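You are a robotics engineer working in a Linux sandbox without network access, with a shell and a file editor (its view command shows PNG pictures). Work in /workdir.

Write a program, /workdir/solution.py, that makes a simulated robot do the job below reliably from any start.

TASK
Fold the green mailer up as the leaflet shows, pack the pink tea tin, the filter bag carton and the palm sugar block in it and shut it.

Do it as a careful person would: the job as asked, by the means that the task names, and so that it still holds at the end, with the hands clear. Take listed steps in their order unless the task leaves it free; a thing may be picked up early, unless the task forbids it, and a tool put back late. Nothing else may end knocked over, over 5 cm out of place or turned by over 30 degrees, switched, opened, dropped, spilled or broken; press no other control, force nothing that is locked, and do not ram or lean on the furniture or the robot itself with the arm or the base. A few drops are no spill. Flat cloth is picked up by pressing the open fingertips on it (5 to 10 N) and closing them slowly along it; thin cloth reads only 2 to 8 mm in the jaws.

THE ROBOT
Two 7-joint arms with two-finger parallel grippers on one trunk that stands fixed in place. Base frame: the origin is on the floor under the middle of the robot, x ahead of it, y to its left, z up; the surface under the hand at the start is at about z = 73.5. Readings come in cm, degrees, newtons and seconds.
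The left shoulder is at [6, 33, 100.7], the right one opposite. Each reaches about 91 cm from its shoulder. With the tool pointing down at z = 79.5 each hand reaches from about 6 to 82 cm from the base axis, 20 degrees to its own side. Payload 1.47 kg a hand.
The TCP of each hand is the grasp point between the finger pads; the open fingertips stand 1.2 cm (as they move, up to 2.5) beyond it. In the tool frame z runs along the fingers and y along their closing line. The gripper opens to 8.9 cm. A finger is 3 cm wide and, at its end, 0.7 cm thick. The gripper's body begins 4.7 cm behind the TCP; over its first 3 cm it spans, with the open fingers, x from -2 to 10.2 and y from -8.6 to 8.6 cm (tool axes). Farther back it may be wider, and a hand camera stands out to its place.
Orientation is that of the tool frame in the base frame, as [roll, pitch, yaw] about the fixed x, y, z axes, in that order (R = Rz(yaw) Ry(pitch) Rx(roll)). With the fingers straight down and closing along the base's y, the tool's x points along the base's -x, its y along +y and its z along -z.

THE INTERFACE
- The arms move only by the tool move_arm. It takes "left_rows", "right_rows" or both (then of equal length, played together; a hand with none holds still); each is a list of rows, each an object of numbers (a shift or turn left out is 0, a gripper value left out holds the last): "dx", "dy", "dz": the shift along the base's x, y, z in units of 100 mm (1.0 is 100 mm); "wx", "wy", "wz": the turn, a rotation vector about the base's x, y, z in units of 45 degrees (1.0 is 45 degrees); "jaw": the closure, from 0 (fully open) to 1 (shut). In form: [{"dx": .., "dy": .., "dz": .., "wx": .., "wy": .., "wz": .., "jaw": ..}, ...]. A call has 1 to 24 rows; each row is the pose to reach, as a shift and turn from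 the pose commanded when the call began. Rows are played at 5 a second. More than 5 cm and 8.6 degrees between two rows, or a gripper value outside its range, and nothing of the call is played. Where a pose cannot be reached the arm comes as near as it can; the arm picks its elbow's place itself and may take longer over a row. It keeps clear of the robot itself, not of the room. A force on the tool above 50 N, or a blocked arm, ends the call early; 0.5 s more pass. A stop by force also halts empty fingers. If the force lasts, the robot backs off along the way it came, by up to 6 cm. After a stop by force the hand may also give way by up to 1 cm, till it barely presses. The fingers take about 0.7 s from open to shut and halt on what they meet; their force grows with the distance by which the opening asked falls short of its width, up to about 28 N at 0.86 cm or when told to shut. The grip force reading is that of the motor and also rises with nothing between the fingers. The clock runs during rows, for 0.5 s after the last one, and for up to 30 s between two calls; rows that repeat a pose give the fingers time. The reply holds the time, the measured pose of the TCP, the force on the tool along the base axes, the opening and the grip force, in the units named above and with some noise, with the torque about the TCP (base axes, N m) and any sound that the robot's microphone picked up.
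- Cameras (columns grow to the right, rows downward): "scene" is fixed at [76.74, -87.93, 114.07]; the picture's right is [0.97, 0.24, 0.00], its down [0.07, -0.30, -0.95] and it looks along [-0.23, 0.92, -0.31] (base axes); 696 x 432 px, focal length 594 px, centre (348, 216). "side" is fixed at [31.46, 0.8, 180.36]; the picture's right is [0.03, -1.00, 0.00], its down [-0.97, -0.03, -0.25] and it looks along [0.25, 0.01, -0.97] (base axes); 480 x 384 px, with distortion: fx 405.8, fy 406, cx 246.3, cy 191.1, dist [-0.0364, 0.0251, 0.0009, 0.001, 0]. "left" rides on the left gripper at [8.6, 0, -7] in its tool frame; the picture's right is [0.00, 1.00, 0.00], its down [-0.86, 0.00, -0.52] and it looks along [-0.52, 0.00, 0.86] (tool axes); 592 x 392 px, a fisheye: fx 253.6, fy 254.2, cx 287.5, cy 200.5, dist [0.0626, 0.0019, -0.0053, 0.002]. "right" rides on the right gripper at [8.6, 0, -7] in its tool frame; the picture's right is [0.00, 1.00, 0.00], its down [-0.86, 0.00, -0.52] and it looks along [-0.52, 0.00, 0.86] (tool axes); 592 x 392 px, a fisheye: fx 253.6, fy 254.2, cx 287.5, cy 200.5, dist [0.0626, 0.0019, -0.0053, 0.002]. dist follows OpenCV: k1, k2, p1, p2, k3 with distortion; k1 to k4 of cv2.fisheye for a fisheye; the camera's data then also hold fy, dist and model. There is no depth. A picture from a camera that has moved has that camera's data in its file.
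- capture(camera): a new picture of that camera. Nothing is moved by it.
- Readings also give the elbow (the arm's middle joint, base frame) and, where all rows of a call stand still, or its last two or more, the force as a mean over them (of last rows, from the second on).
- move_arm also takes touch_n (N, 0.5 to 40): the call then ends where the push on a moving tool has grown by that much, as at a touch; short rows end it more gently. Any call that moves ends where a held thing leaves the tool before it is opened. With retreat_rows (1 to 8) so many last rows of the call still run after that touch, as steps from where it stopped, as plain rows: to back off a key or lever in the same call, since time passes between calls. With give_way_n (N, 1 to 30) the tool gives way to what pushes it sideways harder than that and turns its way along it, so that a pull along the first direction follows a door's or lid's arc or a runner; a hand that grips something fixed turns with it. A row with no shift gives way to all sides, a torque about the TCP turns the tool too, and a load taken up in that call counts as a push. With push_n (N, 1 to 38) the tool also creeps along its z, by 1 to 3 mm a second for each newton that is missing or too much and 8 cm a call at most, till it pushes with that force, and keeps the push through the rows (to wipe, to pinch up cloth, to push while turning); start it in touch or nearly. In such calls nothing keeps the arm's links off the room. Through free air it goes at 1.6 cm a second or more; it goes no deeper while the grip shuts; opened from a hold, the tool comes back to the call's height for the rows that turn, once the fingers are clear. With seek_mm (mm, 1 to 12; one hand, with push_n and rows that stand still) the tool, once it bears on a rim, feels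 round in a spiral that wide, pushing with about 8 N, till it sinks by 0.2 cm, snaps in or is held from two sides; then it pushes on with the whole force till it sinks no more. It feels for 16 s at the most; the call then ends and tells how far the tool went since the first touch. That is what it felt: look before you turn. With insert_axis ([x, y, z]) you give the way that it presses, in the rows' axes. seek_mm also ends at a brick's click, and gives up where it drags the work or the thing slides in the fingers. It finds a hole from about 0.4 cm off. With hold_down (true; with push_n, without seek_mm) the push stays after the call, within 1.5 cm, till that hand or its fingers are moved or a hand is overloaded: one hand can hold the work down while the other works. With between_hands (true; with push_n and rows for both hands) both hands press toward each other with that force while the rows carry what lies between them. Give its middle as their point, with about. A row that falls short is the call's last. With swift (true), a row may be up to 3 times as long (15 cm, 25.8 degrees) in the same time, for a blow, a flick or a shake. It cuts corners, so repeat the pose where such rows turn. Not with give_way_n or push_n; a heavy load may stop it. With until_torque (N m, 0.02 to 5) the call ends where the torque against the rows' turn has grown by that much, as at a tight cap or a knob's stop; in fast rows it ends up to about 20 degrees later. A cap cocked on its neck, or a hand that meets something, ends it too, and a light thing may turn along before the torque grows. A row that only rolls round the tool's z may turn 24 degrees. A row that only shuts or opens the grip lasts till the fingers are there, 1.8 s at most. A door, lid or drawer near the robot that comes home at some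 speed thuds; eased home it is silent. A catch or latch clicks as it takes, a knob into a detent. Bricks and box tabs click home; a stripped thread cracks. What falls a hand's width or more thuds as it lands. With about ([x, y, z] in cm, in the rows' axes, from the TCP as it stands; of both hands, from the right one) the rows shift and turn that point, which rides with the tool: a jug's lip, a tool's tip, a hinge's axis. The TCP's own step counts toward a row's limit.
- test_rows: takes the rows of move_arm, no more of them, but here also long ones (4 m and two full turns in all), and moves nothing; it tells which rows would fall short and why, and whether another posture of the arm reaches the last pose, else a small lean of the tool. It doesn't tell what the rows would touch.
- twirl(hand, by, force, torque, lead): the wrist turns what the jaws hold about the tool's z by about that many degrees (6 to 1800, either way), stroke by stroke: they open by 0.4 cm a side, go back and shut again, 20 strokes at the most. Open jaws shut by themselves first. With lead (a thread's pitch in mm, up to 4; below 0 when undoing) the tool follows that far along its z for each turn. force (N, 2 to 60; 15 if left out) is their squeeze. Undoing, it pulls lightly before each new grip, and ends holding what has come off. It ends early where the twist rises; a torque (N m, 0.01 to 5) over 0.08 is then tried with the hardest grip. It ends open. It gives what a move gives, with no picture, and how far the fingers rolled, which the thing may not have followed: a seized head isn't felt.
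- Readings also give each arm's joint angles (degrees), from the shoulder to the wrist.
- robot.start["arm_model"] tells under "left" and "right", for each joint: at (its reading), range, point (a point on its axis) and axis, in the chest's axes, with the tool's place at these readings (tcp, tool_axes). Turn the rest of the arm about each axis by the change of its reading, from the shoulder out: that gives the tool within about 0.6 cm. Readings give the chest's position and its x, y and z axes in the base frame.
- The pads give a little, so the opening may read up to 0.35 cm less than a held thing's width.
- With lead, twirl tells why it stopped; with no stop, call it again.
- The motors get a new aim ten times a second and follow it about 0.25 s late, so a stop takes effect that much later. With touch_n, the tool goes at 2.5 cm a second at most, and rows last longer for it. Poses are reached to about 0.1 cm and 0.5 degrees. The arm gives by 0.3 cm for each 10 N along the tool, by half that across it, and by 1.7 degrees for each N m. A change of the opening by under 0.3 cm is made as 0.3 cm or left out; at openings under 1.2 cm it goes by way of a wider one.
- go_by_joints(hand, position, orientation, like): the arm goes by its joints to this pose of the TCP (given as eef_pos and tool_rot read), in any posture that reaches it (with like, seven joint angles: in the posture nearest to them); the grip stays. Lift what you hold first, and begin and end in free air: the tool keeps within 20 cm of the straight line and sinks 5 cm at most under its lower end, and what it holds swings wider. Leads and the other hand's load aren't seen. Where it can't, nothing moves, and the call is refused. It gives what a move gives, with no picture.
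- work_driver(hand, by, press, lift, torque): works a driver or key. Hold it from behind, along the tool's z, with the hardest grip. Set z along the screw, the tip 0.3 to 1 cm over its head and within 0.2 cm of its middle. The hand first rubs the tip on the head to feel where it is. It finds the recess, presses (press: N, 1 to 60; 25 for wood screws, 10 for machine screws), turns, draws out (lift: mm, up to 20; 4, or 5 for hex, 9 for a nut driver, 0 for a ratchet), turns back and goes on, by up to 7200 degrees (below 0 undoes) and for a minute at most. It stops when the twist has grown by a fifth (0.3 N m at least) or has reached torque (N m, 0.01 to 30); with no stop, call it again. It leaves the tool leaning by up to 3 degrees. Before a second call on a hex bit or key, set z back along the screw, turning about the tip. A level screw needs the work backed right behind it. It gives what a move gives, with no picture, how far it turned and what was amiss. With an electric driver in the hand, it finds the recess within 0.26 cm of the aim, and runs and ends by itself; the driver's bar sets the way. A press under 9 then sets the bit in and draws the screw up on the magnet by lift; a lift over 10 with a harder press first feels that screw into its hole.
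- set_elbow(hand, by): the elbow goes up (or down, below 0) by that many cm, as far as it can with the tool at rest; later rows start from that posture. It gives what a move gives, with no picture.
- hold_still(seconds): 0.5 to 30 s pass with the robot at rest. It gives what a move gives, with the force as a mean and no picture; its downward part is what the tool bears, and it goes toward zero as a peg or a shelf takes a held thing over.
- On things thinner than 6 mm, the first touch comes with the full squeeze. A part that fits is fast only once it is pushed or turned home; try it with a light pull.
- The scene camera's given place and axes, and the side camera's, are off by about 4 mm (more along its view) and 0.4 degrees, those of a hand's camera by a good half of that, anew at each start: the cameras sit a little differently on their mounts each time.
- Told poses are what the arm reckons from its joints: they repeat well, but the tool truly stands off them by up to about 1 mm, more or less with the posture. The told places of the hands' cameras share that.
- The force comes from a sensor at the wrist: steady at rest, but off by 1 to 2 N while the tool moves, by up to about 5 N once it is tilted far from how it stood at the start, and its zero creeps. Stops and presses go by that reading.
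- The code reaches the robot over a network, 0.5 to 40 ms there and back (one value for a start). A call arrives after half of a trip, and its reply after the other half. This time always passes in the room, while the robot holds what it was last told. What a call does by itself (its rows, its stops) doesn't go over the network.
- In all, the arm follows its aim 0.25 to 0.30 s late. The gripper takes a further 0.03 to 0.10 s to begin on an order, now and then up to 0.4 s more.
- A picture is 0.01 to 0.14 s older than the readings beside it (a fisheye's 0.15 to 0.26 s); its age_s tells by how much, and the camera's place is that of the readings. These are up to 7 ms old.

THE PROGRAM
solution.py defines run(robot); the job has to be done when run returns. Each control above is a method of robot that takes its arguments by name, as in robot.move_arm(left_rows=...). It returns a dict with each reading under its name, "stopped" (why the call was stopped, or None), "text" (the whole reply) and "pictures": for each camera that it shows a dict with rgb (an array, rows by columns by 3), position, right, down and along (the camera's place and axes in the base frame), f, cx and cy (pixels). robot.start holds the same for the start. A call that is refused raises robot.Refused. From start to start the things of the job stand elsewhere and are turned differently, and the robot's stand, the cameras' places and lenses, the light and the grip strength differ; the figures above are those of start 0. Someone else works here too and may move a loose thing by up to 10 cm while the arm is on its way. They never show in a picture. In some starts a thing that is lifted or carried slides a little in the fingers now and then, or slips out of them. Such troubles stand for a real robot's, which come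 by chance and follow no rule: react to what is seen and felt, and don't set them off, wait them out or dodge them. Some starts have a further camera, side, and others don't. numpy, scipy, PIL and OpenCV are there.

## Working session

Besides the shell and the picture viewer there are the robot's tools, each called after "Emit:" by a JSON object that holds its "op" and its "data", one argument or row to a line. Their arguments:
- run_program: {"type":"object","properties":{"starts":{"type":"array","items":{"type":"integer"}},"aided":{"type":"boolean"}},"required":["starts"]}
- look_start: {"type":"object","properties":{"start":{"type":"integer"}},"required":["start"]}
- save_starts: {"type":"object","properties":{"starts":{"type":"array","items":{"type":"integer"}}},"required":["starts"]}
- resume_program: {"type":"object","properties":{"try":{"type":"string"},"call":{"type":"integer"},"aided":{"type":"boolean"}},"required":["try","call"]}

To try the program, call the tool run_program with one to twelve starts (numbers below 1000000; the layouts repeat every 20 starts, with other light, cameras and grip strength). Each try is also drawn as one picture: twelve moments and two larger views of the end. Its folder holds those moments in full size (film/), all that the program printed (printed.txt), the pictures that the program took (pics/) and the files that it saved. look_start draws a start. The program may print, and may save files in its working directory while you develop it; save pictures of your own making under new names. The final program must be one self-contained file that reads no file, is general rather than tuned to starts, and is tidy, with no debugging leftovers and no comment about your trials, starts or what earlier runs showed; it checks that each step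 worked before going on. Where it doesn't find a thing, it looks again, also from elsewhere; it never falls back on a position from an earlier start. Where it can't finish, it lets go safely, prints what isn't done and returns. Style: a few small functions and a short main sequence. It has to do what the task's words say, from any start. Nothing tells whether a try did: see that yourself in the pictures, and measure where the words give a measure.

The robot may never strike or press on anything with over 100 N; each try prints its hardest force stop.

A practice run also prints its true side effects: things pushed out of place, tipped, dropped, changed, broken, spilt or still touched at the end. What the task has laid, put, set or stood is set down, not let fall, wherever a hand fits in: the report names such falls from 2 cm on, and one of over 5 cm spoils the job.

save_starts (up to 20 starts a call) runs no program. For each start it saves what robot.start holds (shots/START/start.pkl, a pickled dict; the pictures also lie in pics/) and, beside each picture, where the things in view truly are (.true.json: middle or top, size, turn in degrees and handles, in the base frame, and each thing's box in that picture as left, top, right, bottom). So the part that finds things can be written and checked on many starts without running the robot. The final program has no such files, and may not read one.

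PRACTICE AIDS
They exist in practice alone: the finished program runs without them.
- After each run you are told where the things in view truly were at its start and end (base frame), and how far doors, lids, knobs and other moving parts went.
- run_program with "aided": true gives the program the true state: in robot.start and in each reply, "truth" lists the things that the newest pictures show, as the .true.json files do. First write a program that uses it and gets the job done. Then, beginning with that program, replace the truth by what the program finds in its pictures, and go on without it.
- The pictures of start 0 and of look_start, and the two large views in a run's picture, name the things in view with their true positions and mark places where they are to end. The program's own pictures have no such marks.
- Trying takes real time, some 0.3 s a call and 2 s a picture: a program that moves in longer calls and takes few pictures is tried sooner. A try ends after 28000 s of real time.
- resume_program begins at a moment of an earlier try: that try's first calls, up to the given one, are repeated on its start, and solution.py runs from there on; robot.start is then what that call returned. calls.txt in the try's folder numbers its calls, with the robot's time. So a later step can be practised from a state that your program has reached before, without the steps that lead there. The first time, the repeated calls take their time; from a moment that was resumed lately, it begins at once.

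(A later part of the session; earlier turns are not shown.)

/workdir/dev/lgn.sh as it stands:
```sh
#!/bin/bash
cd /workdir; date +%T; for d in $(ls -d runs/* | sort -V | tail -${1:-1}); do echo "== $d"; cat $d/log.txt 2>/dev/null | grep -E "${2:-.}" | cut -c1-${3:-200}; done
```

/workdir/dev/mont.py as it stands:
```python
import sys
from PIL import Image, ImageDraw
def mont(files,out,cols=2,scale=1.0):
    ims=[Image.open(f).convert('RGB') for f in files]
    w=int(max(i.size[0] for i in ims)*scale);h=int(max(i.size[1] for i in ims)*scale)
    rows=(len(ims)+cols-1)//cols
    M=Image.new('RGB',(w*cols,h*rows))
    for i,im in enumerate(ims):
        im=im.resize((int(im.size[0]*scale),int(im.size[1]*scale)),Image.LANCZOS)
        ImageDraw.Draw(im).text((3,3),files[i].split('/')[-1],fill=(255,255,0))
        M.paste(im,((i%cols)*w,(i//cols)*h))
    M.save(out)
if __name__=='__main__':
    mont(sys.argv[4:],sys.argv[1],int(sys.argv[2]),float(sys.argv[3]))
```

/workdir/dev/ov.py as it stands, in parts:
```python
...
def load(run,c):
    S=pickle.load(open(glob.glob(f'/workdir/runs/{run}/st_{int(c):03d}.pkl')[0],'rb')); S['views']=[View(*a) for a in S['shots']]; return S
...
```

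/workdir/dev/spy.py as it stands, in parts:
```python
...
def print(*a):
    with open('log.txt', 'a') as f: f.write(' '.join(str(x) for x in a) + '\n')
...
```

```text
truly, at the start (base frame, cm): green mailer middle [58.9, 20.8, 73.6], turned -62.0 degrees; pink tea tin middle [66.2, -11.4, 75.4], turned -179.0 degrees; green mailer inside top [59.2, 21.0, 73.8], turned -62.0 degrees; filter bag carton middle [65.8, -20.3, 75.3], turned 172.0 degrees; palm sugar block middle [65.4, -29.3, 75.3], turned -180.0 degrees; green mailer left front ear middle [45.5, 26.7, 73.6], turned to -0.0 degrees (shut 90.0, open 0.0); green mailer front wall middle [50.9, 16.5, 73.6], turned to 0.0 degrees (shut 90.0, open 0.0); green mailer left outer wall middle [52.9, 31.8, 73.6], turned to -0.0 degrees (shut 90.0, open 0.0); green mailer left wall top middle [51.3, 34.8, 73.6], turned to 0.0 degrees (shut 90.0, open 0.0); green mailer left inner wall middle [49.6, 37.8, 73.6], turned to 0.0 degrees (shut 90.0, open 0.0); green mailer right front ear middle [56.6, 6.3, 73.6], turned to -0.0 degrees (shut 90.0, open 0.0); green mailer left back ear middle [61.2, 35.2, 73.6], turned to 0.0 degrees (shut 90.0, open 0.0); green mailer back wall middle [66.8, 25.1, 73.6], turned to -0.0 degrees (shut 90.0, open 0.0); green mailer right outer wall middle [64.8, 9.8, 73.6], turned to -0.0 degrees (shut 90.0, open 0.0); green mailer right wall top middle [66.5, 6.7, 73.6], turned to 0.0 degrees (shut 90.0, open 0.0); green mailer right back ear middle [72.2, 14.8, 73.6], turned to 0.0 degrees (shut 90.0, open 0.0)
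truly, at the end (base frame, cm): green mailer middle [50.9, 16.8, 73.6], turned -92.0 degrees; pink tea tin middle [53.9, 15.2, 74.8], turned -93.0 degrees; green mailer inside top [51.3, 16.8, 73.8], turned -92.0 degrees; filter bag carton middle [48.7, 15.4, 74.7], turned -92.0 degrees; palm sugar block middle [51.6, 22.1, 74.7], turned -3.0 degrees; green mailer right wall top middle [50.5, 7.8, 80.0], turned to 89.8 degrees (shut 90.0, open 0.0); green mailer left wall top middle [51.3, 25.8, 79.9], turned to 92.4 degrees (shut 90.0, open 0.0); green mailer right lid wing middle [50.6, 8.6, 77.4], turned to 89.9 degrees (shut 90.0, open 0.0); green mailer left lid wing middle [51.3, 25.0, 77.4], turned to 90.1 degrees (shut 90.0, open 0.0); green mailer left outer wall middle [51.3, 26.1, 76.8], turned to 89.6 degrees (shut 90.0, open 0.0); green mailer left front ear middle [48.0, 25.9, 76.7], turned to 89.5 degrees (shut 90.0, open 0.0); green mailer right outer wall middle [50.5, 7.5, 76.8], turned to 89.6 degrees (shut 90.0, open 0.0); green mailer right front ear middle [47.2, 7.9, 76.7], turned to 89.5 degrees (shut 90.0, open 0.0); green mailer right inner wall middle [50.6, 8.2, 76.9], turned to 89.6 degrees (shut 90.0, open 0.0); green mailer left inner wall middle [51.3, 25.4, 76.8], turned to 87.0 degrees (shut 90.0, open 0.0); green mailer lid middle [51.0, 16.8, 79.8], turned to 90.6 degrees (shut 90.0, open 0.0)
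truly, parts that move: green mailer left front ear turns from 90 (shut) to 0 (open) degrees: -0 at the start, -38 to 152.6 on the way, 89.5 at the end; green mailer front wall turns from 90 (shut) to 0 (open) degrees: 0 at the start, 0 to 149.4 on the way, 89.2 at the end; green mailer left outer wall turns from 90 (shut) to 0 (open) degrees: -0 at the start, -0.4 to 90.4 on the way, 89.6 at the end; green mailer left wall top turns from 90 (shut) to 0 (open) degrees: 0 at the start, -0.6 to 95 on the way, 92.4 at the end; green mailer left inner wall turns from 90 (shut) to 0 (open) degrees: 0 at the start, 0 to 109.7 on the way, 87 at the end; green mailer right front ear turns from 90 (shut) to 0 (open) degrees: -0 at the start, -38 to 150.7 on the way, 89.5 at the end; green mailer left back ear turns from 90 (shut) to 0 (open) degrees: 0 at the start, -42.9 to 153.1 on the way, 89.5 at the end; green mailer back wall turns from 90 (shut) to 0 (open) degrees: -0 at the start, -0.2 to 152.2 on the way, 91.1 at the end

start 90: the program ran to its end; ended at 803 s after 444 calls; force stops 0; side effects: none; picture: runs/085_start90/film.png
truly, at the start (base frame, cm): green mailer middle [44.9, 34.2, 73.6], turned -133.0 degrees; pink tea tin middle [61.7, -3.6, 75.4], turned 163.0 degrees; green mailer inside top [45.2, 34.0, 73.8], turned -133.0 degrees; filter bag carton middle [58.5, -12.0, 75.3], turned 154.0 degrees; palm sugar block middle [55.3, -20.5, 75.3], turned 162.0 degrees; green mailer right outer wall middle [36.5, 25.1, 73.6], turned to -0.0 degrees (shut 90.0, open 0.0); green mailer right front ear middle [30.5, 31.8, 73.6], turned to -0.0 degrees (shut 90.0, open 0.0); green mailer front wall middle [38.3, 40.4, 73.6], turned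 to 0.0 degrees (shut 90.0, open 0.0); green mailer right wall top middle [34.1, 22.5, 73.6], turned to 0.0 degrees (shut 90.0, open 0.0); green mailer right inner wall middle [31.8, 20.0, 73.6], turned to 0.0 degrees (shut 90.0, open 0.0); green mailer right back ear middle [43.6, 19.7, 73.6], turned to 0.0 degrees (shut 90.0, open 0.0); green mailer back wall middle [51.6, 28.1, 73.6], turned to -0.0 degrees (shut 90.0, open 0.0); green mailer left front ear middle [46.3, 48.8, 73.6], turned to -0.0 degrees (shut 90.0, open 0.0); order board middle [58.5, -12.0, 73.9], turned 159.0 degrees; green mailer left outer wall middle [53.4, 43.4, 73.6], turned to -0.0 degrees (shut 90.0, open 0.0); green mailer right lid wing middle [51.0, 14.3, 73.6], turned to 0.0 degrees (shut 90.0, open 0.0)
truly, at the end (base frame, cm): green mailer middle [49.0, 20.8, 73.6], turned -90.0 degrees; pink tea tin middle [61.7, -3.6, 75.4], turned 163.0 degrees; green mailer inside top [49.4, 20.8, 73.8], turned -90.0 degrees; filter bag carton middle [58.5, -12.0, 75.3], turned 154.0 degrees; palm sugar block middle [49.3, 23.9, 74.7], turned -178.0 degrees; green mailer tuck flap middle [55.5, 20.8, 94.2], turned to 0.7 degrees (shut 90.0, open 0.0); green mailer left lid wing middle [55.2, 31.3, 85.8], turned to 0.8 degrees (shut 90.0, open 0.0); green mailer lid middle [55.2, 20.8, 85.7], turned to -1.5 degrees (shut 90.0, open 0.0); green mailer right lid wing middle [55.3, 10.3, 85.8], turned to -1.3 degrees (shut 90.0, open 0.0); green mailer left wall top middle [49.0, 29.8, 79.9], turned to 93.5 degrees (shut 90.0, open 0.0); green mailer right wall top middle [49.0, 11.8, 80.0], turned to 85.8 degrees (shut 90.0, open 0.0); green mailer front wall middle [43.1, 20.8, 76.8], turned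 to 90.1 degrees (shut 90.0, open 0.0); green mailer left outer wall middle [49.0, 30.2, 76.8], turned to 89.6 degrees (shut 90.0, open 0.0); green mailer left inner wall middle [49.0, 29.4, 76.8], turned to 85.9 degrees (shut 90.0, open 0.0); green mailer left front ear middle [45.8, 29.8, 76.7], turned to 89.5 degrees (shut 90.0, open 0.0); green mailer right front ear middle [45.8, 11.8, 76.7], turned to 89.5 degrees (shut 90.0, open 0.0)
truly, parts that move: green mailer right outer wall turns from 90 (shut) to 0 (open) degrees: -0 at the start, -0 to 90.4 on the way, 89.6 at the end; green mailer right front ear turns from 90 (shut) to 0 (open) degrees: -0 at the start, -44.9 to 149.3 on the way, 89.5 at the end; green mailer front wall turns from 90 (shut) to 0 (open) degrees: 0 at the start, 0 to 151.1 on the way, 90.1 at the end; green mailer right wall top turns from 90 (shut) to 0 (open) degrees: 0 at the start, -0.1 to 98 on the way, 85.8 at the end; green mailer right inner wall turns from 90 (shut) to 0 (open) degrees: 0 at the start, 0 to 110.1 on the way, 93.5 at the end; green mailer right back ear turns from 90 (shut) to 0 (open) degrees: 0 at the start, -39.8 to 160.9 on the way, 89.5 at the end; green mailer back wall turns from 90 (shut) to 0 (open) degrees: -0 at the start, -0.1 to 151.3 on the way, 89.4 at the end; green mailer left front ear turns from 90 (shut) to 0 (open) degrees: -0 at the start, -44.9 to 150.7 on the way, 89.5 at the end

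start 91: the program ran to its end; ended at 840 s after 495 calls; force stops 0; side effects: none; picture: runs/085_start91/film.png
truly, at the start (base frame, cm): green mailer middle [60.5, 26.4, 73.6], turned -99.0 degrees; pink tea tin middle [56.9, -26.9, 75.4], turned 3.0 degrees; green mailer inside top [60.9, 26.3, 73.8], turned -99.0 degrees; filter bag carton middle [57.1, -17.9, 75.3], turned -6.0 degrees; palm sugar block middle [57.3, -8.9, 75.3], turned 2.0 degrees; green mailer right front ear middle [49.8, 16.4, 73.6], turned to -0.0 degrees (shut 90.0, open 0.0); green mailer front wall middle [51.6, 27.8, 73.6], turned to 0.0 degrees (shut 90.0, open 0.0); green mailer right outer wall middle [58.5, 14.0, 73.6], turned to -0.0 degrees (shut 90.0, open 0.0); green mailer right wall top middle [57.9, 10.6, 73.6], turned to 0.0 degrees (shut 90.0, open 0.0); order board middle [57.1, -17.9, 73.9], turned -1.0 degrees; green mailer right inner wall middle [57.3, 7.2, 73.6], turned to 0.0 degrees (shut 90.0, open 0.0); green mailer left front ear middle [53.6, 39.3, 73.6], turned to -0.0 degrees (shut 90.0, open 0.0); green mailer right back ear middle [67.4, 13.4, 73.6], turned to 0.0 degrees (shut 90.0, open 0.0); green mailer left outer wall middle [62.6, 38.7, 73.6], turned to -0.0 degrees (shut 90.0, open 0.0); green mailer back wall middle [69.5, 24.9, 73.6], turned to -0.0 degrees (shut 90.0, open 0.0); green mailer left wall top middle [63.1, 42.1, 73.6], turned to 0.0 degrees (shut 90.0, open 0.0)
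truly, at the end (base frame, cm): green mailer middle [51.4, 18.1, 73.6], turned -91.0 degrees; pink tea tin middle [54.5, 16.9, 74.8], turned 89.0 degrees; green mailer inside top [51.8, 18.1, 73.8], turned -91.0 degrees; filter bag carton middle [49.2, 16.7, 74.7], turned 91.0 degrees; palm sugar block middle [52.0, 23.1, 74.7], turned 180.0 degrees; green mailer right wall top middle [51.3, 9.1, 79.9], turned to 90.4 degrees (shut 90.0, open 0.0); green mailer left wall top middle [51.6, 27.1, 79.9], turned to 91.9 degrees (shut 90.0, open 0.0); green mailer right lid wing middle [51.4, 9.9, 77.4], turned to 89.0 degrees (shut 90.0, open 0.0); green mailer left lid wing middle [51.6, 26.3, 77.4], turned to 90.5 degrees (shut 90.0, open 0.0); green mailer right outer wall middle [51.3, 8.8, 76.8], turned to 89.6 degrees (shut 90.0, open 0.0); green mailer right front ear middle [48.0, 9.1, 76.7], turned to 89.5 degrees (shut 90.0, open 0.0); green mailer left outer wall middle [51.6, 27.5, 76.8], turned to 89.6 degrees (shut 90.0, open 0.0); green mailer right inner wall middle [51.3, 9.5, 76.8], turned to 88.9 degrees (shut 90.0, open 0.0); green mailer left front ear middle [48.3, 27.2, 76.7], turned to 89.5 degrees (shut 90.0, open 0.0); green mailer left inner wall middle [51.5, 26.7, 76.8], turned to 87.4 degrees (shut 90.0, open 0.0); green mailer lid middle [51.5, 18.1, 79.7], turned to 91.1 degrees (shut 90.0, open 0.0)
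truly, parts that move: green mailer right front ear turns from 90 (shut) to 0 (open) degrees: -0 at the start, -27.9 to 149.7 on the way, 89.5 at the end; green mailer front wall turns from 90 (shut) to 0 (open) degrees: 0 at the start, 0 to 147.1 on the way, 89.4 at the end; green mailer right outer wall turns from 90 (shut) to 0 (open) degrees: -0 at the start, -0 to 90.4 on the way, 89.6 at the end; green mailer right wall top turns from 90 (shut) to 0 (open) degrees: 0 at the start, 0 to 98 on the way, 90.4 at the end; green mailer right inner wall turns from 90 (shut) to 0 (open) degrees: 0 at the start, -0.1 to 110.1 on the way, 88.9 at the end; green mailer left front ear turns from 90 (shut) to 0 (open) degrees: -0 at the start, -27.9 to 149.8 on the way, 89.5 at the end; green mailer right back ear turns from 90 (shut) to 0 (open) degrees: 0 at the start, -35.5 to 160 on the way, 89.5 at the end; green mailer left outer wall turns from 90 (shut) to 0 (open) degrees: -0 at the start, -0.5 to 90.4 on the way, 89.6 at the end

start 92: the program ran to its end; ended at 911 s after 541 calls; force stops 0; side effects: none; picture: runs/085_start92/film.png
truly, at the start (base frame, cm): green mailer middle [49.6, 13.2, 73.6], turned 67.0 degrees; pink tea tin middle [60.2, -12.9, 75.4], turned -179.0 degrees; green mailer inside top [49.2, 13.4, 73.8], turned 67.0 degrees; filter bag carton middle [59.7, -21.8, 75.3], turned 172.0 degrees; palm sugar block middle [59.2, -30.8, 75.3], turned 180.0 degrees; order board middle [59.7, -21.8, 73.9], turned 177.0 degrees; green mailer back wall middle [41.2, 16.8, 73.6], turned to -0.0 degrees (shut 90.0, open 0.0); green mailer lid middle [33.1, 20.3, 73.6], turned to -0.0 degrees (shut 90.0, open 0.0);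 green mailer right back ear middle [46.0, 27.4, 73.6], turned to 0.0 degrees (shut 90.0, open 0.0); green mailer left back ear middle [36.8, 6.1, 73.6], turned to 0.0 degrees (shut 90.0, open 0.0); green mailer right lid wing middle [37.2, 30.0, 73.6], turned to 0.0 degrees (shut 90.0, open 0.0); green mailer right outer wall middle [54.5, 24.7, 73.6], turned to -0.0 degrees (shut 90.0, open 0.0); green mailer left lid wing middle [28.8, 10.7, 73.6], turned to 0.0 degrees (shut 90.0, open 0.0); green mailer left outer wall middle [44.6, 1.7, 73.6], turned to -0.0 degrees (shut 90.0, open 0.0); green mailer right wall top middle [55.9, 27.9, 73.6], turned to 0.0 degrees (shut 90.0, open 0.0); green mailer front wall middle [57.8, 9.6, 73.6], turned to 0.0 degrees (shut 90.0, open 0.0)
truly, at the end (base frame, cm): green mailer middle [49.0, 20.9, 73.6], turned -93.0 degrees; pink tea tin middle [52.0, 19.7, 74.8], turned -93.0 degrees; green mailer inside top [49.4, 20.9, 73.8], turned -93.0 degrees; filter bag carton middle [47.0, 19.5, 74.7], turned -92.0 degrees; palm sugar block middle [49.7, 26.6, 74.7], turned -3.0 degrees; green mailer right wall top middle [48.6, 11.9, 79.9], turned to 93.3 degrees (shut 90.0, open 0.0); green mailer left wall top middle [49.4, 29.9, 79.9], turned to 92.9 degrees (shut 90.0, open 0.0); green mailer right lid wing middle [48.7, 12.7, 77.4], turned to 90.2 degrees (shut 90.0, open 0.0); green mailer left lid wing middle [49.4, 29.1, 77.4], turned to 89.8 degrees (shut 90.0, open 0.0); green mailer right front ear middle [45.3, 12.0, 76.7], turned to 89.5 degrees (shut 90.0, open 0.0); green mailer right outer wall middle [48.6, 11.5, 76.8], turned to 89.6 degrees (shut 90.0, open 0.0); green mailer left outer wall middle [49.4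, 30.2, 76.8], turned to 89.6 degrees (shut 90.0, open 0.0); green mailer right inner wall middle [48.6, 12.3, 76.8], turned to 86.0 degrees (shut 90.0, open 0.0); green mailer left front ear middle [46.1, 30.0, 76.7], turned to 89.5 degrees (shut 90.0, open 0.0); green mailer left inner wall middle [49.4, 29.5, 76.8], turned to 86.4 degrees (shut 90.0, open 0.0); green mailer lid middle [49.0, 20.9, 79.7], turned to 91.1 degrees (shut 90.0, open 0.0)
truly, parts that move: green mailer back wall turns from 90 (shut) to 0 (open) degrees: -0 at the start, -0 to 152.1 on the way, 91.2 at the end; green mailer lid turns from 90 (shut) to 0 (open) degrees: -0 at the start, -26 to 91.1 on the way, 91.1 at the end; green mailer right back ear turns from 90 (shut) to 0 (open) degrees: 0 at the start, -43.1 to 160.7 on the way, 89.5 at the end; green mailer left back ear turns from 90 (shut) to 0 (open) degrees: 0 at the start, -43.1 to 153.4 on the way, 89.5 at the end; green mailer right lid wing turns from 90 (shut) to 0 (open) degrees: 0 at the start, -1.8 to 154.8 on the way, 90.2 at the end; green mailer right outer wall turns from 90 (shut) to 0 (open) degrees: -0 at the start, -0 to 90.4 on the way, 89.6 at the end; green mailer left lid wing turns from 90 (shut) to 0 (open) degrees: 0 at the start, 0 to 153.7 on the way, 89.8 at the end; green mailer left outer wall turns from 90 (shut) to 0 (open) degrees: -0 at the start, -0 to 90.4 on the way, 89.6 at the end
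```

```bash
cd /workdir && dev/lgn.sh 12 "TROUBLE|CRASH|False|  ! |   f |Not done|END" 170 | grep -v "heard: click"
```

```text
21:04:25
== runs/085_start81
   END lid=91.0 LFE=89.5 LW=89.7 LO=89.6 LT=92.7 LI=86.7 RFE=89.5 RBE=89.5 RW=89.1 RO=89.6 RT=93.4 RI=85.9
== runs/085_start82
   END lid=90.5 LFE=89.5 LW=91.1 LO=89.6 LT=92.9 LI=86.4 RFE=89.5 RW=89.0 RO=89.6 RT=92.6 RI=86.7
== runs/085_start83
   ! 259 move_arm stopped in row 10 (right hand): the held thing left the tool; the commanded pose is now the measured one
   TROUBLE 262 the pink tea tin has slipped from the fingers < put:1037 pack:1099
   END lid=90.8 LFE=89.5 LW=89.7 LO=89.6 LT=92.0 LI=87.3 RFE=89.5 RW=89.0 RO=89.6 RT=93.3 RI=86.1
== runs/085_start84
   TROUBLE 238 out of reach, : row 1 (row 1: joint 4 at its end (1 is at the shoulder); short by 0.4 cm and 0. < rise:477 look_in_box:920 settle:1062
   TROUBLE 243 out of reach, : row 1 (row 1: joint 4 at its end (1 is at the shoulder); short by 0.6 cm and 0. < rise:477 back_off:1198 back_off:1340
   TROUBLE 244 out of reach, : row 1 (row 1: joint 4 at its end (1 is at the shoulder); short by 0.5 cm and 0. < rise:477 overview:597
   TROUBLE 249 out of reach, : row 1 (row 1: joint 4 at its end (1 is at the shoulder); short by 0.6 cm and 0. < rise:477 back_off:1198 back_off:1340
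   TROUBLE 250 out of reach, : row 1 (row 1: joint 4 at its end (1 is at the shoulder); short by 0.5 cm and 0. < rise:477 overview:597
   TROUBLE 255 out of reach, : row 1 (row 1: joint 4 at its end (1 is at the shoulder); short by 0.7 cm and 0. < rise:477 back_off:1198 back_off:1340
   TROUBLE 256 out of reach, : row 1 (row 1: joint 4 at its end (1 is at the shoulder); short by 0.6 cm and 0. < rise:477 overview:597
   TROUBLE 261 out of reach, : row 1 (row 1: joint 4 at its end (1 is at the shoulder); short by 0.5 cm and 0. < rise:477 back_off:1198 back_off:1340
   TROUBLE 262 out of reach, : row 1 (row 1: joint 4 at its end (1 is at the shoulder); short by 0.6 cm and 0. < rise:477 overview:597
   TROUBLE 267 out of reach, : row 1 (row 1: joint 4 at its end (1 is at the shoulder); short by 0.5 cm and 0. < rise:477 back_off:1198 back_off:1340
   TROUBLE 268 out of reach, : row 1 (row 1: joint 4 at its end (1 is at the shoulder); short by 0.6 cm and 0. < rise:477 overview:597
   TROUBLE 273 out of reach, : row 1 (row 1: joint 4 at its end (1 is at the shoulder); short by 0.5 cm and 0. < rise:477 back_off:1198 back_off:1340
   TROUBLE 274 out of reach, : row 1 (row 1: joint 4 at its end (1 is at the shoulder); short by 0.5 cm and 0. < rise:477 overview:597
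   TROUBLE 279 out of reach, : row 1 (row 1: joint 4 at its end (1 is at the shoulder); short by 0.6 cm and 0. < rise:477 back_off:1198 back_off:1340
   TROUBLE 280 out of reach, : row 1 (row 1: joint 4 at its end (1 is at the shoulder); short by 0.5 cm and 0. < rise:477 overview:597
   TROUBLE 285 out of reach, : row 1 (row 1: joint 4 at its end (1 is at the shoulder); short by 0.7 cm and 0. < rise:477 back_off:1198 back_off:1340
   END front=90.0 back=89.4 lid=-1.5 tuck=0.7 LFE=89.5 LBE=89.5 LW=0.6 LO=89.6 LT=93.5 LI=85.8 RT=89.4
step pack palm sugar block False #287
Not done: pack the palm sugar block, pack the pink tea tin, pack the filter bag carton, make room for the lid, crease the tuck, fold the right wing, fold the left wing, s
== runs/085_start85
   END lid=91.0 LFE=89.5 LW=89.3 LO=89.6 LT=92.2 LI=87.1 RFE=89.5 RW=89.5 RO=89.6 RT=93.2 RI=86.1
== runs/085_start86
   TROUBLE 149 the tabs of the left wall did not click home < latch_side:877 close_side:899
   TROUBLE 179 the tabs of the left wall did not click home < latch_side:877 close_side:899
   TROUBLE 184 the robot refused a call: it found no way there; nothing moved < call:371 call:1242 enter:484 overview:600
   TROUBLE 192 the mailer is not seen < overview:601
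   TROUBLE 221 the tabs of the left wall did not click home < latch_side:877 close_side:899
   TROUBLE 226 the robot refused a call: it found no way there; nothing moved < call:371 call:1242 enter:484 overview:600
   TROUBLE 234 the mailer is not seen < overview:601
   TROUBLE 263 the tabs of the left wall did not click home < latch_side:877 close_side:899
   END front=86.2 lid=0.1 tuck=0.7 LFE=86.6 LBE=87.6 LW=0.9 LO=12.2 LT=30.9 LI=49.7 RFE=-12.0 RW=0.2
step close_side left False #270
Not done: close the left side, close the right side, pack the palm sugar block, pack the pink tea tin, pack the filter bag carton, make room for the lid, crease the tuck,
== runs/085_start87
   END lid=90.8 LFE=89.5 LW=90.5 LO=89.6 LT=93.2 LI=86.1 RFE=89.5 RW=89.0 RO=89.6 RT=93.4 RI=86.0
== runs/085_start88
   END lid=91.2 LFE=89.5 LW=89.4 LO=89.6 LT=92.4 LI=86.9 RFE=89.5 RW=90.0 RO=89.6 RT=93.0 RI=86.3
== runs/085_start89
   ! 227 move_arm stopped in row 11 (right hand): the held thing left the tool; the commanded pose is now the measured one
   TROUBLE 231 the palm sugar block has slipped from the fingers < put:1037 pack:1099
   ! 256 move_arm stopped in row 4 (right hand): the held thing left the tool; the commanded pose is now the measured one
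   TROUBLE 261 the palm sugar block has slipped from the fingers < put:1037 pack:1099
   END lid=90.6 LFE=89.5 LW=90.1 LO=89.6 LT=92.4 LI=87.0 RFE=89.5 RW=89.9 RO=89.6 RT=89.8 RI=89.6
== runs/085_start90
   TROUBLE 277 out of reach, : row 4 (row 4: the arm is stretched; short by 1.0 cm and 0.0 degrees) < drag:1056 settle:1068
   TROUBLE 307 out of reach, : row 4 (row 4: the arm is stretched; short by 0.1 cm and 0.0 degrees) < drag:1055 settle:1068
   TROUBLE 312 the robot refused a call: it found no way there; nothing moved < call:371 call:1242 enter:484 overview:600
   TROUBLE 341 out of reach, : row 9 (row 9: the arm is stretched; short by 0.1 cm and 0.0 degrees) < drag:1055 settle:1068
   TROUBLE 371 out of reach, : row 8 (row 8: the arm is stretched; short by 0.1 cm and 0.0 degrees) < drag:1055 settle:1068
   TROUBLE 376 the robot refused a call: it found no way there; nothing moved < call:371 call:1242 enter:484 overview:600
   TROUBLE 405 out of reach, : row 8 (row 8: the arm is stretched; short by 0.2 cm and 0.0 degrees) < drag:1055 settle:1068
   TROUBLE 435 out of reach, : row 10 (row 10: the arm is stretched; short by 0.2 cm and 0.0 degrees) < drag:1055 settle:1068
   END front=90.1 lid=-1.5 tuck=0.7 LFE=89.5 LW=0.8 LO=89.6 LT=93.5 LI=85.9 RFE=89.5 RW=-1.3 RT=85.8
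step pack palm sugar block False #442
Not done: pack the palm sugar block, pack the pink tea tin, pack the filter bag carton, make room for the lid, crease the tuck, fold the right wing, fold the left wing, s
== runs/085_start91
   TROUBLE 440 out of reach, : row 8 (row 8: the arm is stretched; short by 0.4 cm and 1.0 degrees) < fold_wing:1147
   END lid=91.1 LFE=89.5 LW=90.5 LO=89.6 LT=91.9 LI=87.4 RFE=89.5 RW=89.0 RO=89.6 RT=90.4 RI=88.9
== runs/085_start92
   TROUBLE 231 out of reach, : row 4 (row 4: the arm is stretched; short by 1.0 cm and 0.0 degrees) < drag:1056 settle:1068
   TROUBLE 262 out of reach, : row 4 (row 4: the arm is stretched; short by 2.0 cm and 0.0 degrees) < drag:1056 settle:1068
   TROUBLE 267 the robot refused a call: it found no way there; nothing moved < call:371 call:1242 enter:484 overview:600
   TROUBLE 296 out of reach, : row 4 (row 4: the arm is stretched; short by 0.2 cm and 0.0 degrees) < drag:1055 settle:1068
   TROUBLE 326 out of reach, : row 4 (row 4: the arm is stretched; short by 0.0 cm and 0.0 degrees) < drag:1055 settle:1068
   TROUBLE 331 the robot refused a call: it found no way there; nothing moved < call:371 call:1242 enter:484 overview:600
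   END lid=91.1 LFE=89.5 LW=89.8 LO=89.6 LT=92.9 LI=86.4 RFE=89.5 RW=90.2 RO=89.6 RT=93.3 RI=86.0
```

```bash
cd /workdir && sed -n '/step close_side right/,$p' runs/085_start84/log.txt | head -24 | cut -c1-220; sed -n '232,246p' runs/085_start84/calls.txt | cut -c1-260; python3 - <<'E'
import pickle,glob
for f in sorted(glob.glob('/workdir/runs/085_start84/st_2[3-9]*.pkl')):
    S=pickle.load(open(f,'rb')); print(f[-7:],S['reply']['right_eef_pos'],S['reply']['right_tool_rot'],S['reply']['right_joint angles'],S['reply']['right_elbow'])
E
cat runs/085_start86/log.txt | sed -n '/step raise_front/,$p' | head -50 | cut -c1-220
```

```text
step close_side right True #181
#186 348s overview [48.9,24.2,-90.7] q0.94 err[-0.27,0.47 0.3]
#190 355s confirm [49.4,23.9,-90.9] q0.66 err[0.01,1.03 0.1]
#198 373s stand_by [48.3,19.1,-90.1] q0.86 err[0.01,0.51 -0.1]
#201 good palm s 1.74 0.0,0.0,-0.8,0.0 ([52.9, -11.3, 75.3], 0)
#204 good palm s 1.82 0.0,0.0,-0.6,0.0 ([52.9, -11.3, 75.3], 0)
#206 good palm s 1.82 0.0,0.0,-0.7,0.0 ([52.9, -11.3, 75.3], 0)
#214 402s confirm [48.1,19.2,-89.5] q0.94 err[-0.09,0.28 0.5]
#217 405s confirm [48.0,19.1,-89.7] q0.78 err[-0.03,0.24 0.3]
#225 418s look_in_box [48.4,19.4,-89.7] q0.84 err[-0.00,0.40 0.3]
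#225 good palm s 1.74 0.1,-0.1,-0.4,0.0 ([48.3, 22.3, 74.7], 0)
#233 433s look_in_box [48.6,20.0,-89.7] q0.88 err[-0.02,0.40 0.3]
#233 good palm s 1.72 -0.3,-0.5,-0.6,2.0 ([48.6, 23.9, 74.7], 0)
   TROUBLE 238 out of reach, : row 1 (row 1: joint 4 at its end (1 is at the shoulder); short by 0.4 cm and 0. < rise:477 look_in_box:920 settle:1062
pack: a move fell short: out of reach, approached as far as the arm can: row 1 (row 1: joint 4 at its end (1 is at the shoulder); short by 0.4 cm and 0.0 degrees)
#241 445s stop L[-16.13,-2.18,24.01] F[-0.2,0.9,-0.7] R[-3.43,-0.91,8.64] F[-0.8,-0.5,-0.5]
   TROUBLE 243 out of reach, : row 1 (row 1: joint 4 at its end (1 is at the shoulder); short by 0.6 cm and 0. < rise:477 back_off:1198 back_off:1340
   TROUBLE 244 out of reach, : row 1 (row 1: joint 4 at its end (1 is at the shoulder); short by 0.5 cm and 0. < rise:477 overview:597
pack: a move fell short: out of reach, approached as far as the arm can: row 1 (row 1: joint 4 at its end (1 is at the shoulder); short by 0.5 cm and 0.0 degrees)
#247 448s stop L[-16.11,-2.18,24.01] F[0.1,1.0,-0.6] R[-3.18,-1.05,8.67] F[-0.6,-0.9,-0.7]
   TROUBLE 249 out of reach, : row 1 (row 1: joint 4 at its end (1 is at the shoulder); short by 0.6 cm and 0. < rise:477 back_off:1198 back_off:1340
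   TROUBLE 250 out of reach, : row 1 (row 1: joint 4 at its end (1 is at the shoulder); short by 0.5 cm and 0. < rise:477 overview:597
pack: a move fell short: out of reach, approached as far as the arm can: row 1 (row 1: joint 4 at its end (1 is at the shoulder); short by 0.5 cm and 0.0 degrees)
#253 451s stop L[-16.12,-2.18,24.01] F[0.1,1.0,-0.6] R[-3.00,-1.18,8.69] F[-0.6,-0.2,-0.7]
232 433.4 s capture
233 433.4 s capture
234 436.7 s move_arm
235 440.2 s move_arm
236 442.9 s move_arm
237 444.4 s move_arm
238 445.2 s move_arm
239 445.3 s capture
240 445.3 s capture
241 445.3 s capture
242 446.9 s move_arm
243 447.7 s move_arm
244 448.4 s move_arm
245 448.4 s capture
246 448.5 s capture
233.pkl [49.68, 14.55, 102.99] [179.9, -0.1, -179.8] [44.6, 39.7, 5.6, 50.4, -3.5, 90.0, -131.3] [21.81, -16.68, 119.92]
287.pkl [46.75, 22.19, 84.82] [-177.1, -1.6, -179.5] [53.7, 86.1, 0.2, -4.0, -0.6, 101.2, -126.9] [23.49, -9.11, 97.5]
step raise_front  True #73
#77 124s stand_by [64.4,17.1,4.4] q0.98 err[0.02,-0.02 0.4] back=0/0.0
#80 127s confirm [64.5,17.1,4.4] q0.89 err[0.09,-0.04 0.4]
#83 130s confirm [64.5,17.1,4.3] q0.88 err[-0.01,-0.13 0.3] LFE=-20/-12.6
#95 147s check_fold [64.9,16.8,3.2] q0.71 err[0.32,-0.24 -0.8] back=14/12.8 LFE=-20/-12.6
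#103 166s check_fold [64.7,16.3,2.0] q0.94 err[0.05,-0.03 -0.0] back=87/85.1
step raise_back  True #103
#107 173s overview [64.8,16.3,1.8] q0.96 err[0.07,0.01 -0.2] LFE=-18/-12.5
#111 178s confirm [64.9,16.7,1.9] q0.89 err[0.22,0.38 -0.1] RFE=-20/-12.5
#120 197s stand_by [50.6,28.6,-90.0] q0.94 err[0.07,0.16 0.0]
#123 200s confirm [50.4,28.7,-90.2] q0.77 err[-0.01,0.01 -0.2]
#126 203s steady [50.1,28.6,-90.6] q0.80 err[-0.05,-0.07 -0.6] RBE=-21/-11.4
#138 234s close_side [50.2,28.7,-89.2] q0.79 err[-0.14,-0.13 0.8]
   TROUBLE 149 the tabs of the left wall did not click home < latch_side:877 close_side:899
close_side: the tabs of the left wall did not click home
#152 266s stop L[-8.89,-2.99,9.85] F[0.3,0.8,0.0] R[3.71,-5.88,3.19] F[-0.6,-0.4,0.2]
#158 274s overview [50.4,28.8,-91.0] q0.71 err[-0.24,0.11 -1.0] LO=88/50.9 LT=70/40.5 LI=109/62.7
#162 279s stand_by [50.6,28.7,-91.3] q0.76 err[-0.14,0.29 -1.3] LO=91/50.9 LT=70/40.5 LI=109/62.7
#165 282s confirm [50.7,28.7,-91.1] q0.66 err[-0.13,0.36 -1.1] LI=109/62.7
#168 284s steady [50.6,28.6,-92.1] q0.51 err[-0.04,-0.01 -1.1] LI=109/62.6 RBE=-22/-11.0
   TROUBLE 179 the tabs of the left wall did not click home < latch_side:877 close_side:899
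close_side: the tabs of the left wall did not click home
#182 321s stop L[-9.06,-3.08,9.95] F[-0.0,0.2,0.2] R[4.11,-5.79,3.35] F[-0.9,0.1,0.5]
   TROUBLE 184 the robot refused a call: it found no way there; nothing moved < call:371 call:1242 enter:484 overview:600
close_side: the robot refused a call: it found no way there; nothing moved
#187 325s stop L[-8.92,-2.99,27.94] F[0.1,0.2,0.0] R[4.17,-5.84,27.93] F[-0.6,-0.3,0.2]
   TROUBLE 192 the mailer is not seen < overview:601
#192 332s overview [50.6,28.6,-92.1] q0.47 err[-0.04,-0.01 -1.1] back=83/77.4 LO=90/12.2 LT=70/40.1 LI=109/62.7
close_side: the mailer is not seen
#195 332s stop L[-13.62,6.98,37.91] F[0.2,0.3,-0.1] R[40.26,8.91,37.95] F[-0.3,-0.5,-0.2]
#200 338s overview [50.9,28.6,-92.0] q0.65 err[-0.03,0.26 -1.0] LO=91/12.2 LT=70/40.1 LI=109/62.7
#204 341s stand_by [50.8,28.6,-92.0] q0.89 err[-0.00,0.24 -1.0] LO=90/12.2 LT=70/40.1 LI=109/62.7
#207 344s confirm [51.0,28.5,-91.9] q0.82 err[0.12,0.44 -0.9]
#210 347s steady [50.9,28.4,-93.0] q0.74 err[0.11,0.01 -1.0] RBE=-21/-10.7
   TROUBLE 221 the tabs of the left wall did not click home < latch_side:877 close_side:899
close_side: the tabs of the left wall did not click home
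#224 378s stop L[-9.05,-3.12,9.90] F[0.2,0.2,-0.1] R[4.14,-5.76,3.24] F[-1.0,-0.2,0.7]
   TROUBLE 226 the robot refused a call: it found no way there; nothing moved < call:371 call:1242 enter:484 overview:600
close_side: the robot refused a call: it found no way there; nothing moved
#229 382s stop L[-9.00,-3.07,28.00] F[0.5,0.4,0.0] R[4.13,-5.72,28.06] F[-0.7,-0.3,0.4]
   TROUBLE 234 the mailer is not seen < overview:601
#234 387s overview [50.9,28.4,-93.0] q0.42 err[0.01,-0.09 -1.0] LO=90/12.2 LT=70/34.2 LI=109/55.1
close_side: the mailer is not seen
#237 387s stop L[-13.92,6.43,38.03] F[0.7,0.5,-0.3] R[39.98,9.15,37.99] F[-0.4,-0.7,0.2]
#242 392s overview [51.1,28.1,-92.7] q0.60 err[0.27,0.16 -0.7] LO=91/12.2 LT=70/34.2 LI=109/55.1
#246 395s stand_by [51.3,28.5,-92.7] q0.76 err[-0.12,0.34 -0.7] lid=-5/0.2 LO=90/12.2 LT=70/34.2 LI=109/55.1
#249 398s confirm [51.2,28.4,-92.5] q0.68 err[0.01,0.25 -0.5] back=82/76.5
#252 400s steady [51.2,28.5,-93.3] q0.61 err[-0.05,-0.03 -1.3] RBE=-21/-9.9
   TROUBLE 263 the tabs of the left wall did not click home < latch_side:877 close_side:899
close_side: the tabs of the left wall did not click home
```

```bash
cd /workdir && cat dev/pv.py | head -20; ls runs/085_start86/pics | sed -n '1,200p' | tr '\n' ' ' | cut -c1-1500; python3 dev/pv.py 3 1 085_start86:137,138,150,151,152,156; sed -n '127,150p' runs/085_start86/calls.txt | tr '\n' ';'
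```

```text
"""python3 dev/pv.py COLS SCALE RUN:CALL .. : montage of the pictures of capture calls -> /tmp/m.png"""
import sys,glob
sys.path.insert(0,'/workdir/dev')
from mont import mont
def picture_of(d,c):
    caps=[int(l.split()[0]) for l in open(f'/workdir/runs/{d}/calls.txt') if 'capture' in l]
    fs=sorted(glob.glob(f'/workdir/runs/{d}/pics/*.png'),key=lambda f:int(f.split('/')[-1].split('_')[0]))
    fs=[f for f in fs if not f.split('/')[-1].startswith('000')]
    return fs[caps.index(c)-len(caps)]
if __name__=='__main__':
    fs=[]
    for a in sys.argv[3:]:
        d,cs=a.split(':'); fs+=[picture_of(d,int(c)) for c in cs.split(',')]
    mont(fs,'/tmp/m.png',int(sys.argv[1]),float(sys.argv[2]))
000_left.json 000_left.png 000_right.json 000_right.png 000_scene.json 000_scene.png 000_side.json 000_side.png 005_left.json 005_left.png 006_right.json 006_right.png 011_left.json 011_left.png 012_right.json 012_right.png 021_left.json 021_left.png 022_right.json 022_right.png 027_left.json 027_left.png 028_right.json 028_right.png 037_left.json 037_left.png 038_right.json 038_right.png 044_left.json 044_left.png 045_right.json 045_right.png 047_left.json 047_left.png 048_right.json 048_right.png 050_left.json 050_left.png 051_right.json 051_right.png 054_left.json 054_left.png 055_right.json 055_right.png 060_left.json 060_left.png 061_right.json 061_right.png 066_right.json 066_right.png 080_left.json 080_left.png 081_right.json 081_right.png 090_left.json 090_left.png 091_right.json 091_right.png 095_left.json 095_left.png 096_right.json 096_right.png 098_left.json 098_left.png 099_right.json 099_right.png 102_left.json 102_left.png 115_left.json 115_left.png 116_right.json 116_right.png 125_left.json 125_left.png 126_right.json 126_right.png 130_left.json 130_left.png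 131_right.json 131_right.png 135_left.json 135_left.png 136_right.json 136_right.png 145_left.json 145_left.png 146_right.json 146_right.png 149_left.json 149_left.png 150_right.json 150_right.png 152_left.json 152_left.png 153_right.json 153_right.png 166_left.json 166_left.png 167_right.json 167_right.png 181_scene.json 181_scene.png 182_left.json 182_left.png 183_right.json 183_right.png 188_left.json 1
127 205.6 s move_arm;128 208.3 s move_arm;129 212.8 s hold_still;130 214.7 s move_arm;131 216.7 s move_arm;132 218.8 s move_arm;133 223.3 s hold_still;134 225.0 s move_arm;135 230.3 s move_arm;136 233.7 s move_arm;137 233.7 s capture;138 233.7 s capture;139 236.2 s move_arm;140 237.3 s move_arm;141 238.6 s move_arm;142 242.5 s move_arm;143 245.1 s move_arm;144 247.8 s move_arm;145 257.4 s move_arm;146 259.9 s move_arm;147 262.9 s move_arm;148 264.9 s move_arm;149 265.6 s move_arm;150 265.6 s capture;Traceback (most recent call last):
  File "/workdir/dev/pv.py", line 13, in <module>
    d,cs=a.split(':'); fs+=[picture_of(d,int(c)) for c in cs.split(',')]
                            ~~~~~~~~~~^^^^^^^^^^
  File "/workdir/dev/pv.py", line 9, in picture_of
    return fs[caps.index(c)-len(caps)]
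              ~~~~~~~~~~^^^
ValueError: 156 is not in list
```

View /tmp/m.png

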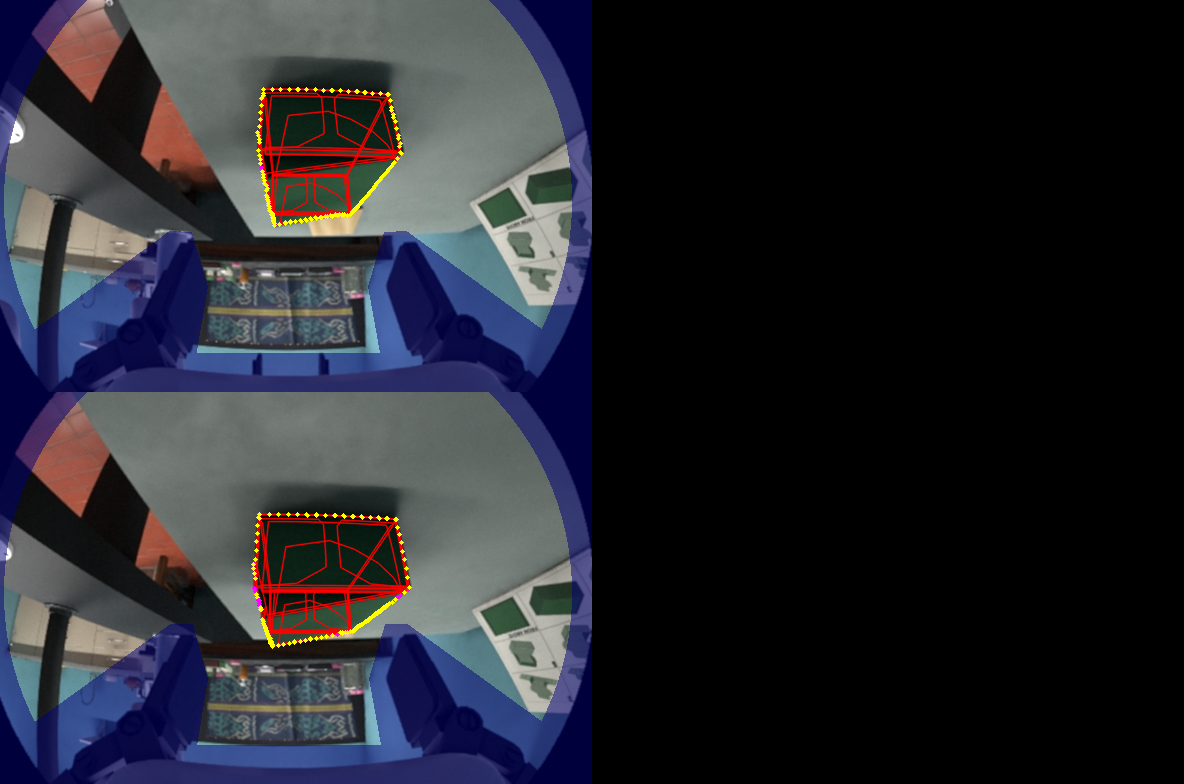

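```bash
cd /workdir && export OMP_NUM_THREADS=1; python3 dev/pv.py 3 1 085_start86:137,138,150,151,152,157; cat dev/v13.py; python3 - <<'E'
import pickle,glob,re
for d in sorted(glob.glob('/workdir/runs/085_*')+glob.glob('/workdir/runs/073_*')):
    L=open(d+'/log.txt').read()
    m=re.search(r'#(\d+) \d+s close_side',L); c=int(m[1])
    T=pickle.load(open(f'{d}/st_{c:03d}.pkl','rb'))['truth']
    c0=int(re.search(r'step raise_back +True #(\d+)',L)[1]); T0=pickle.load(open(f'{d}/st_{c0:03d}.pkl','rb'))['truth']
    print(d[-11:],c,'raised',[T0[k]['now'] for k in ('front wall','back wall')],'pre-roll',[T[k]['now'] for k in ('front wall','back wall','lid','left front ear','left back ear')],'FAIL' if 'left wall did not' in L else '')
E
```

```text
import glob,pickle,re,sys
for d in sorted(glob.glob('runs/06[578]_*')+glob.glob('runs/073_*')+[x for a in sys.argv[1:] for x in glob.glob(f'runs/{a}_*')]):
    L=open(d+'/log.txt').read().split('\n')
    c=[l for l in L if 's close_side [' in l]
    if not c: continue
    n=int(c[0].split()[0][1:]); S=pickle.load(open(f'{d}/st_{n:03d}.pkl','rb')); T=S['truth']
    rb=[l for l in L if 'step raise_back' in l][0]; m=int(rb.split('#')[1]); S0=pickle.load(open(f'{d}/st_{m:03d}.pkl','rb'))
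    print(d[5:], 'after raise', S0['truth']['back wall']['now'], 'pre-roll back', T['back wall']['now'], 'seen %.1f'%S['seen']['back'], 'front', T['front wall']['now'], 'LBE', T['left back ear']['now'], 'LFE', T['left front ear']['now'], 'lid', T['lid']['now'], 'FAIL' if any('click home' in l for l in L) else '')
073_start69 154 raised [86.9, 86.9] pre-roll [89.7, 85.2, 0.8, 87.4, 88.3] FAIL
073_start70 199 raised [83.8, 88.2] pre-roll [89.8, 86.8, 0.1, 86.3, 89.2] 
073_start71 179 raised [85.4, 86.5] pre-roll [89.8, 84.3, 1.0, 87.7, 88.3] 
073_start72 164 raised [86.4, 87.9] pre-roll [89.7, 85.9, 0.5, 88.3, 88.7] 
073_start73 137 raised [83.8, 88.4] pre-roll [90.0, 87.0, 0.3, 85.1, 88.3] 
073_start74 126 raised [86.5, 87.8] pre-roll [89.9, 86.1, 0.5, 87.6, 89.2] 
073_start75 152 raised [83.1, 88.8] pre-roll [89.9, 86.9, 0.9, 87.3, 88.9] 
073_start76 123 raised [88.8, 86.5] pre-roll [90.0, 83.9, 0.1, 85.7, 88.5] 
073_start77 167 raised [87.0, 87.9] pre-roll [90.2, 85.9, 0.4, 86.0, 89.2] 
073_start78 137 raised [88.0, 87.0] pre-roll [90.2, 84.8, 0.2, 85.8, 89.7] 
073_start79 152 raised [83.7, 88.8] pre-roll [89.1, 88.3, 0.8, 87.1, 89.2] 
073_start80 154 raised [88.3, 87.4] pre-roll [90.2, 86.9, 0.6, 86.8, 87.5] FAIL
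085_start81 136 raised [85.4, 88.8] pre-roll [90.0, 86.5, 0.4, 87.2, 88.7] 
085_start82 139 raised [87.9, 87.4] pre-roll [90.2, 85.4, 0.5, 87.3, 87.9] 
085_start83 135 raised [85.8, 88.5] pre-roll [89.8, 86.7, 0.6, 86.6, 88.9] 
085_start84 136 raised [88.1, 87.5] pre-roll [89.8, 85.3, 0.1, 84.6, 88.4] 
085_start85 139 raised [86.2, 87.7] pre-roll [89.9, 85.2, 0.6, 87.8, 89.4] 
085_start86 138 raised [85.6, 85.1] pre-roll [89.9, 84.2, 0.6, 86.6, 87.6] FAIL
085_start87 153 raised [84.5, 88.8] pre-roll [90.0, 88.7, 0.5, 86.6, 87.8] 
085_start88 125 raised [86.2, 87.8] pre-roll [89.8, 86.3, 0.4, 86.2, 88.8] 
085_start89 152 raised [85.7, 87.3] pre-roll [90.0, 85.0, 0.9, 88.0, 88.4] 
085_start90 161 raised [87.7, 87.2] pre-roll [89.7, 85.2, 0.4, 86.7, 88.2] 
085_start91 177 raised [85.8, 86.3] pre-roll [89.2, 85.7, 0.9, 86.4, 88.2] 
085_start92 150 raised [87.9, 87.7] pre-roll [89.8, 85.2, 0.2, 86.3, 88.6] 
```

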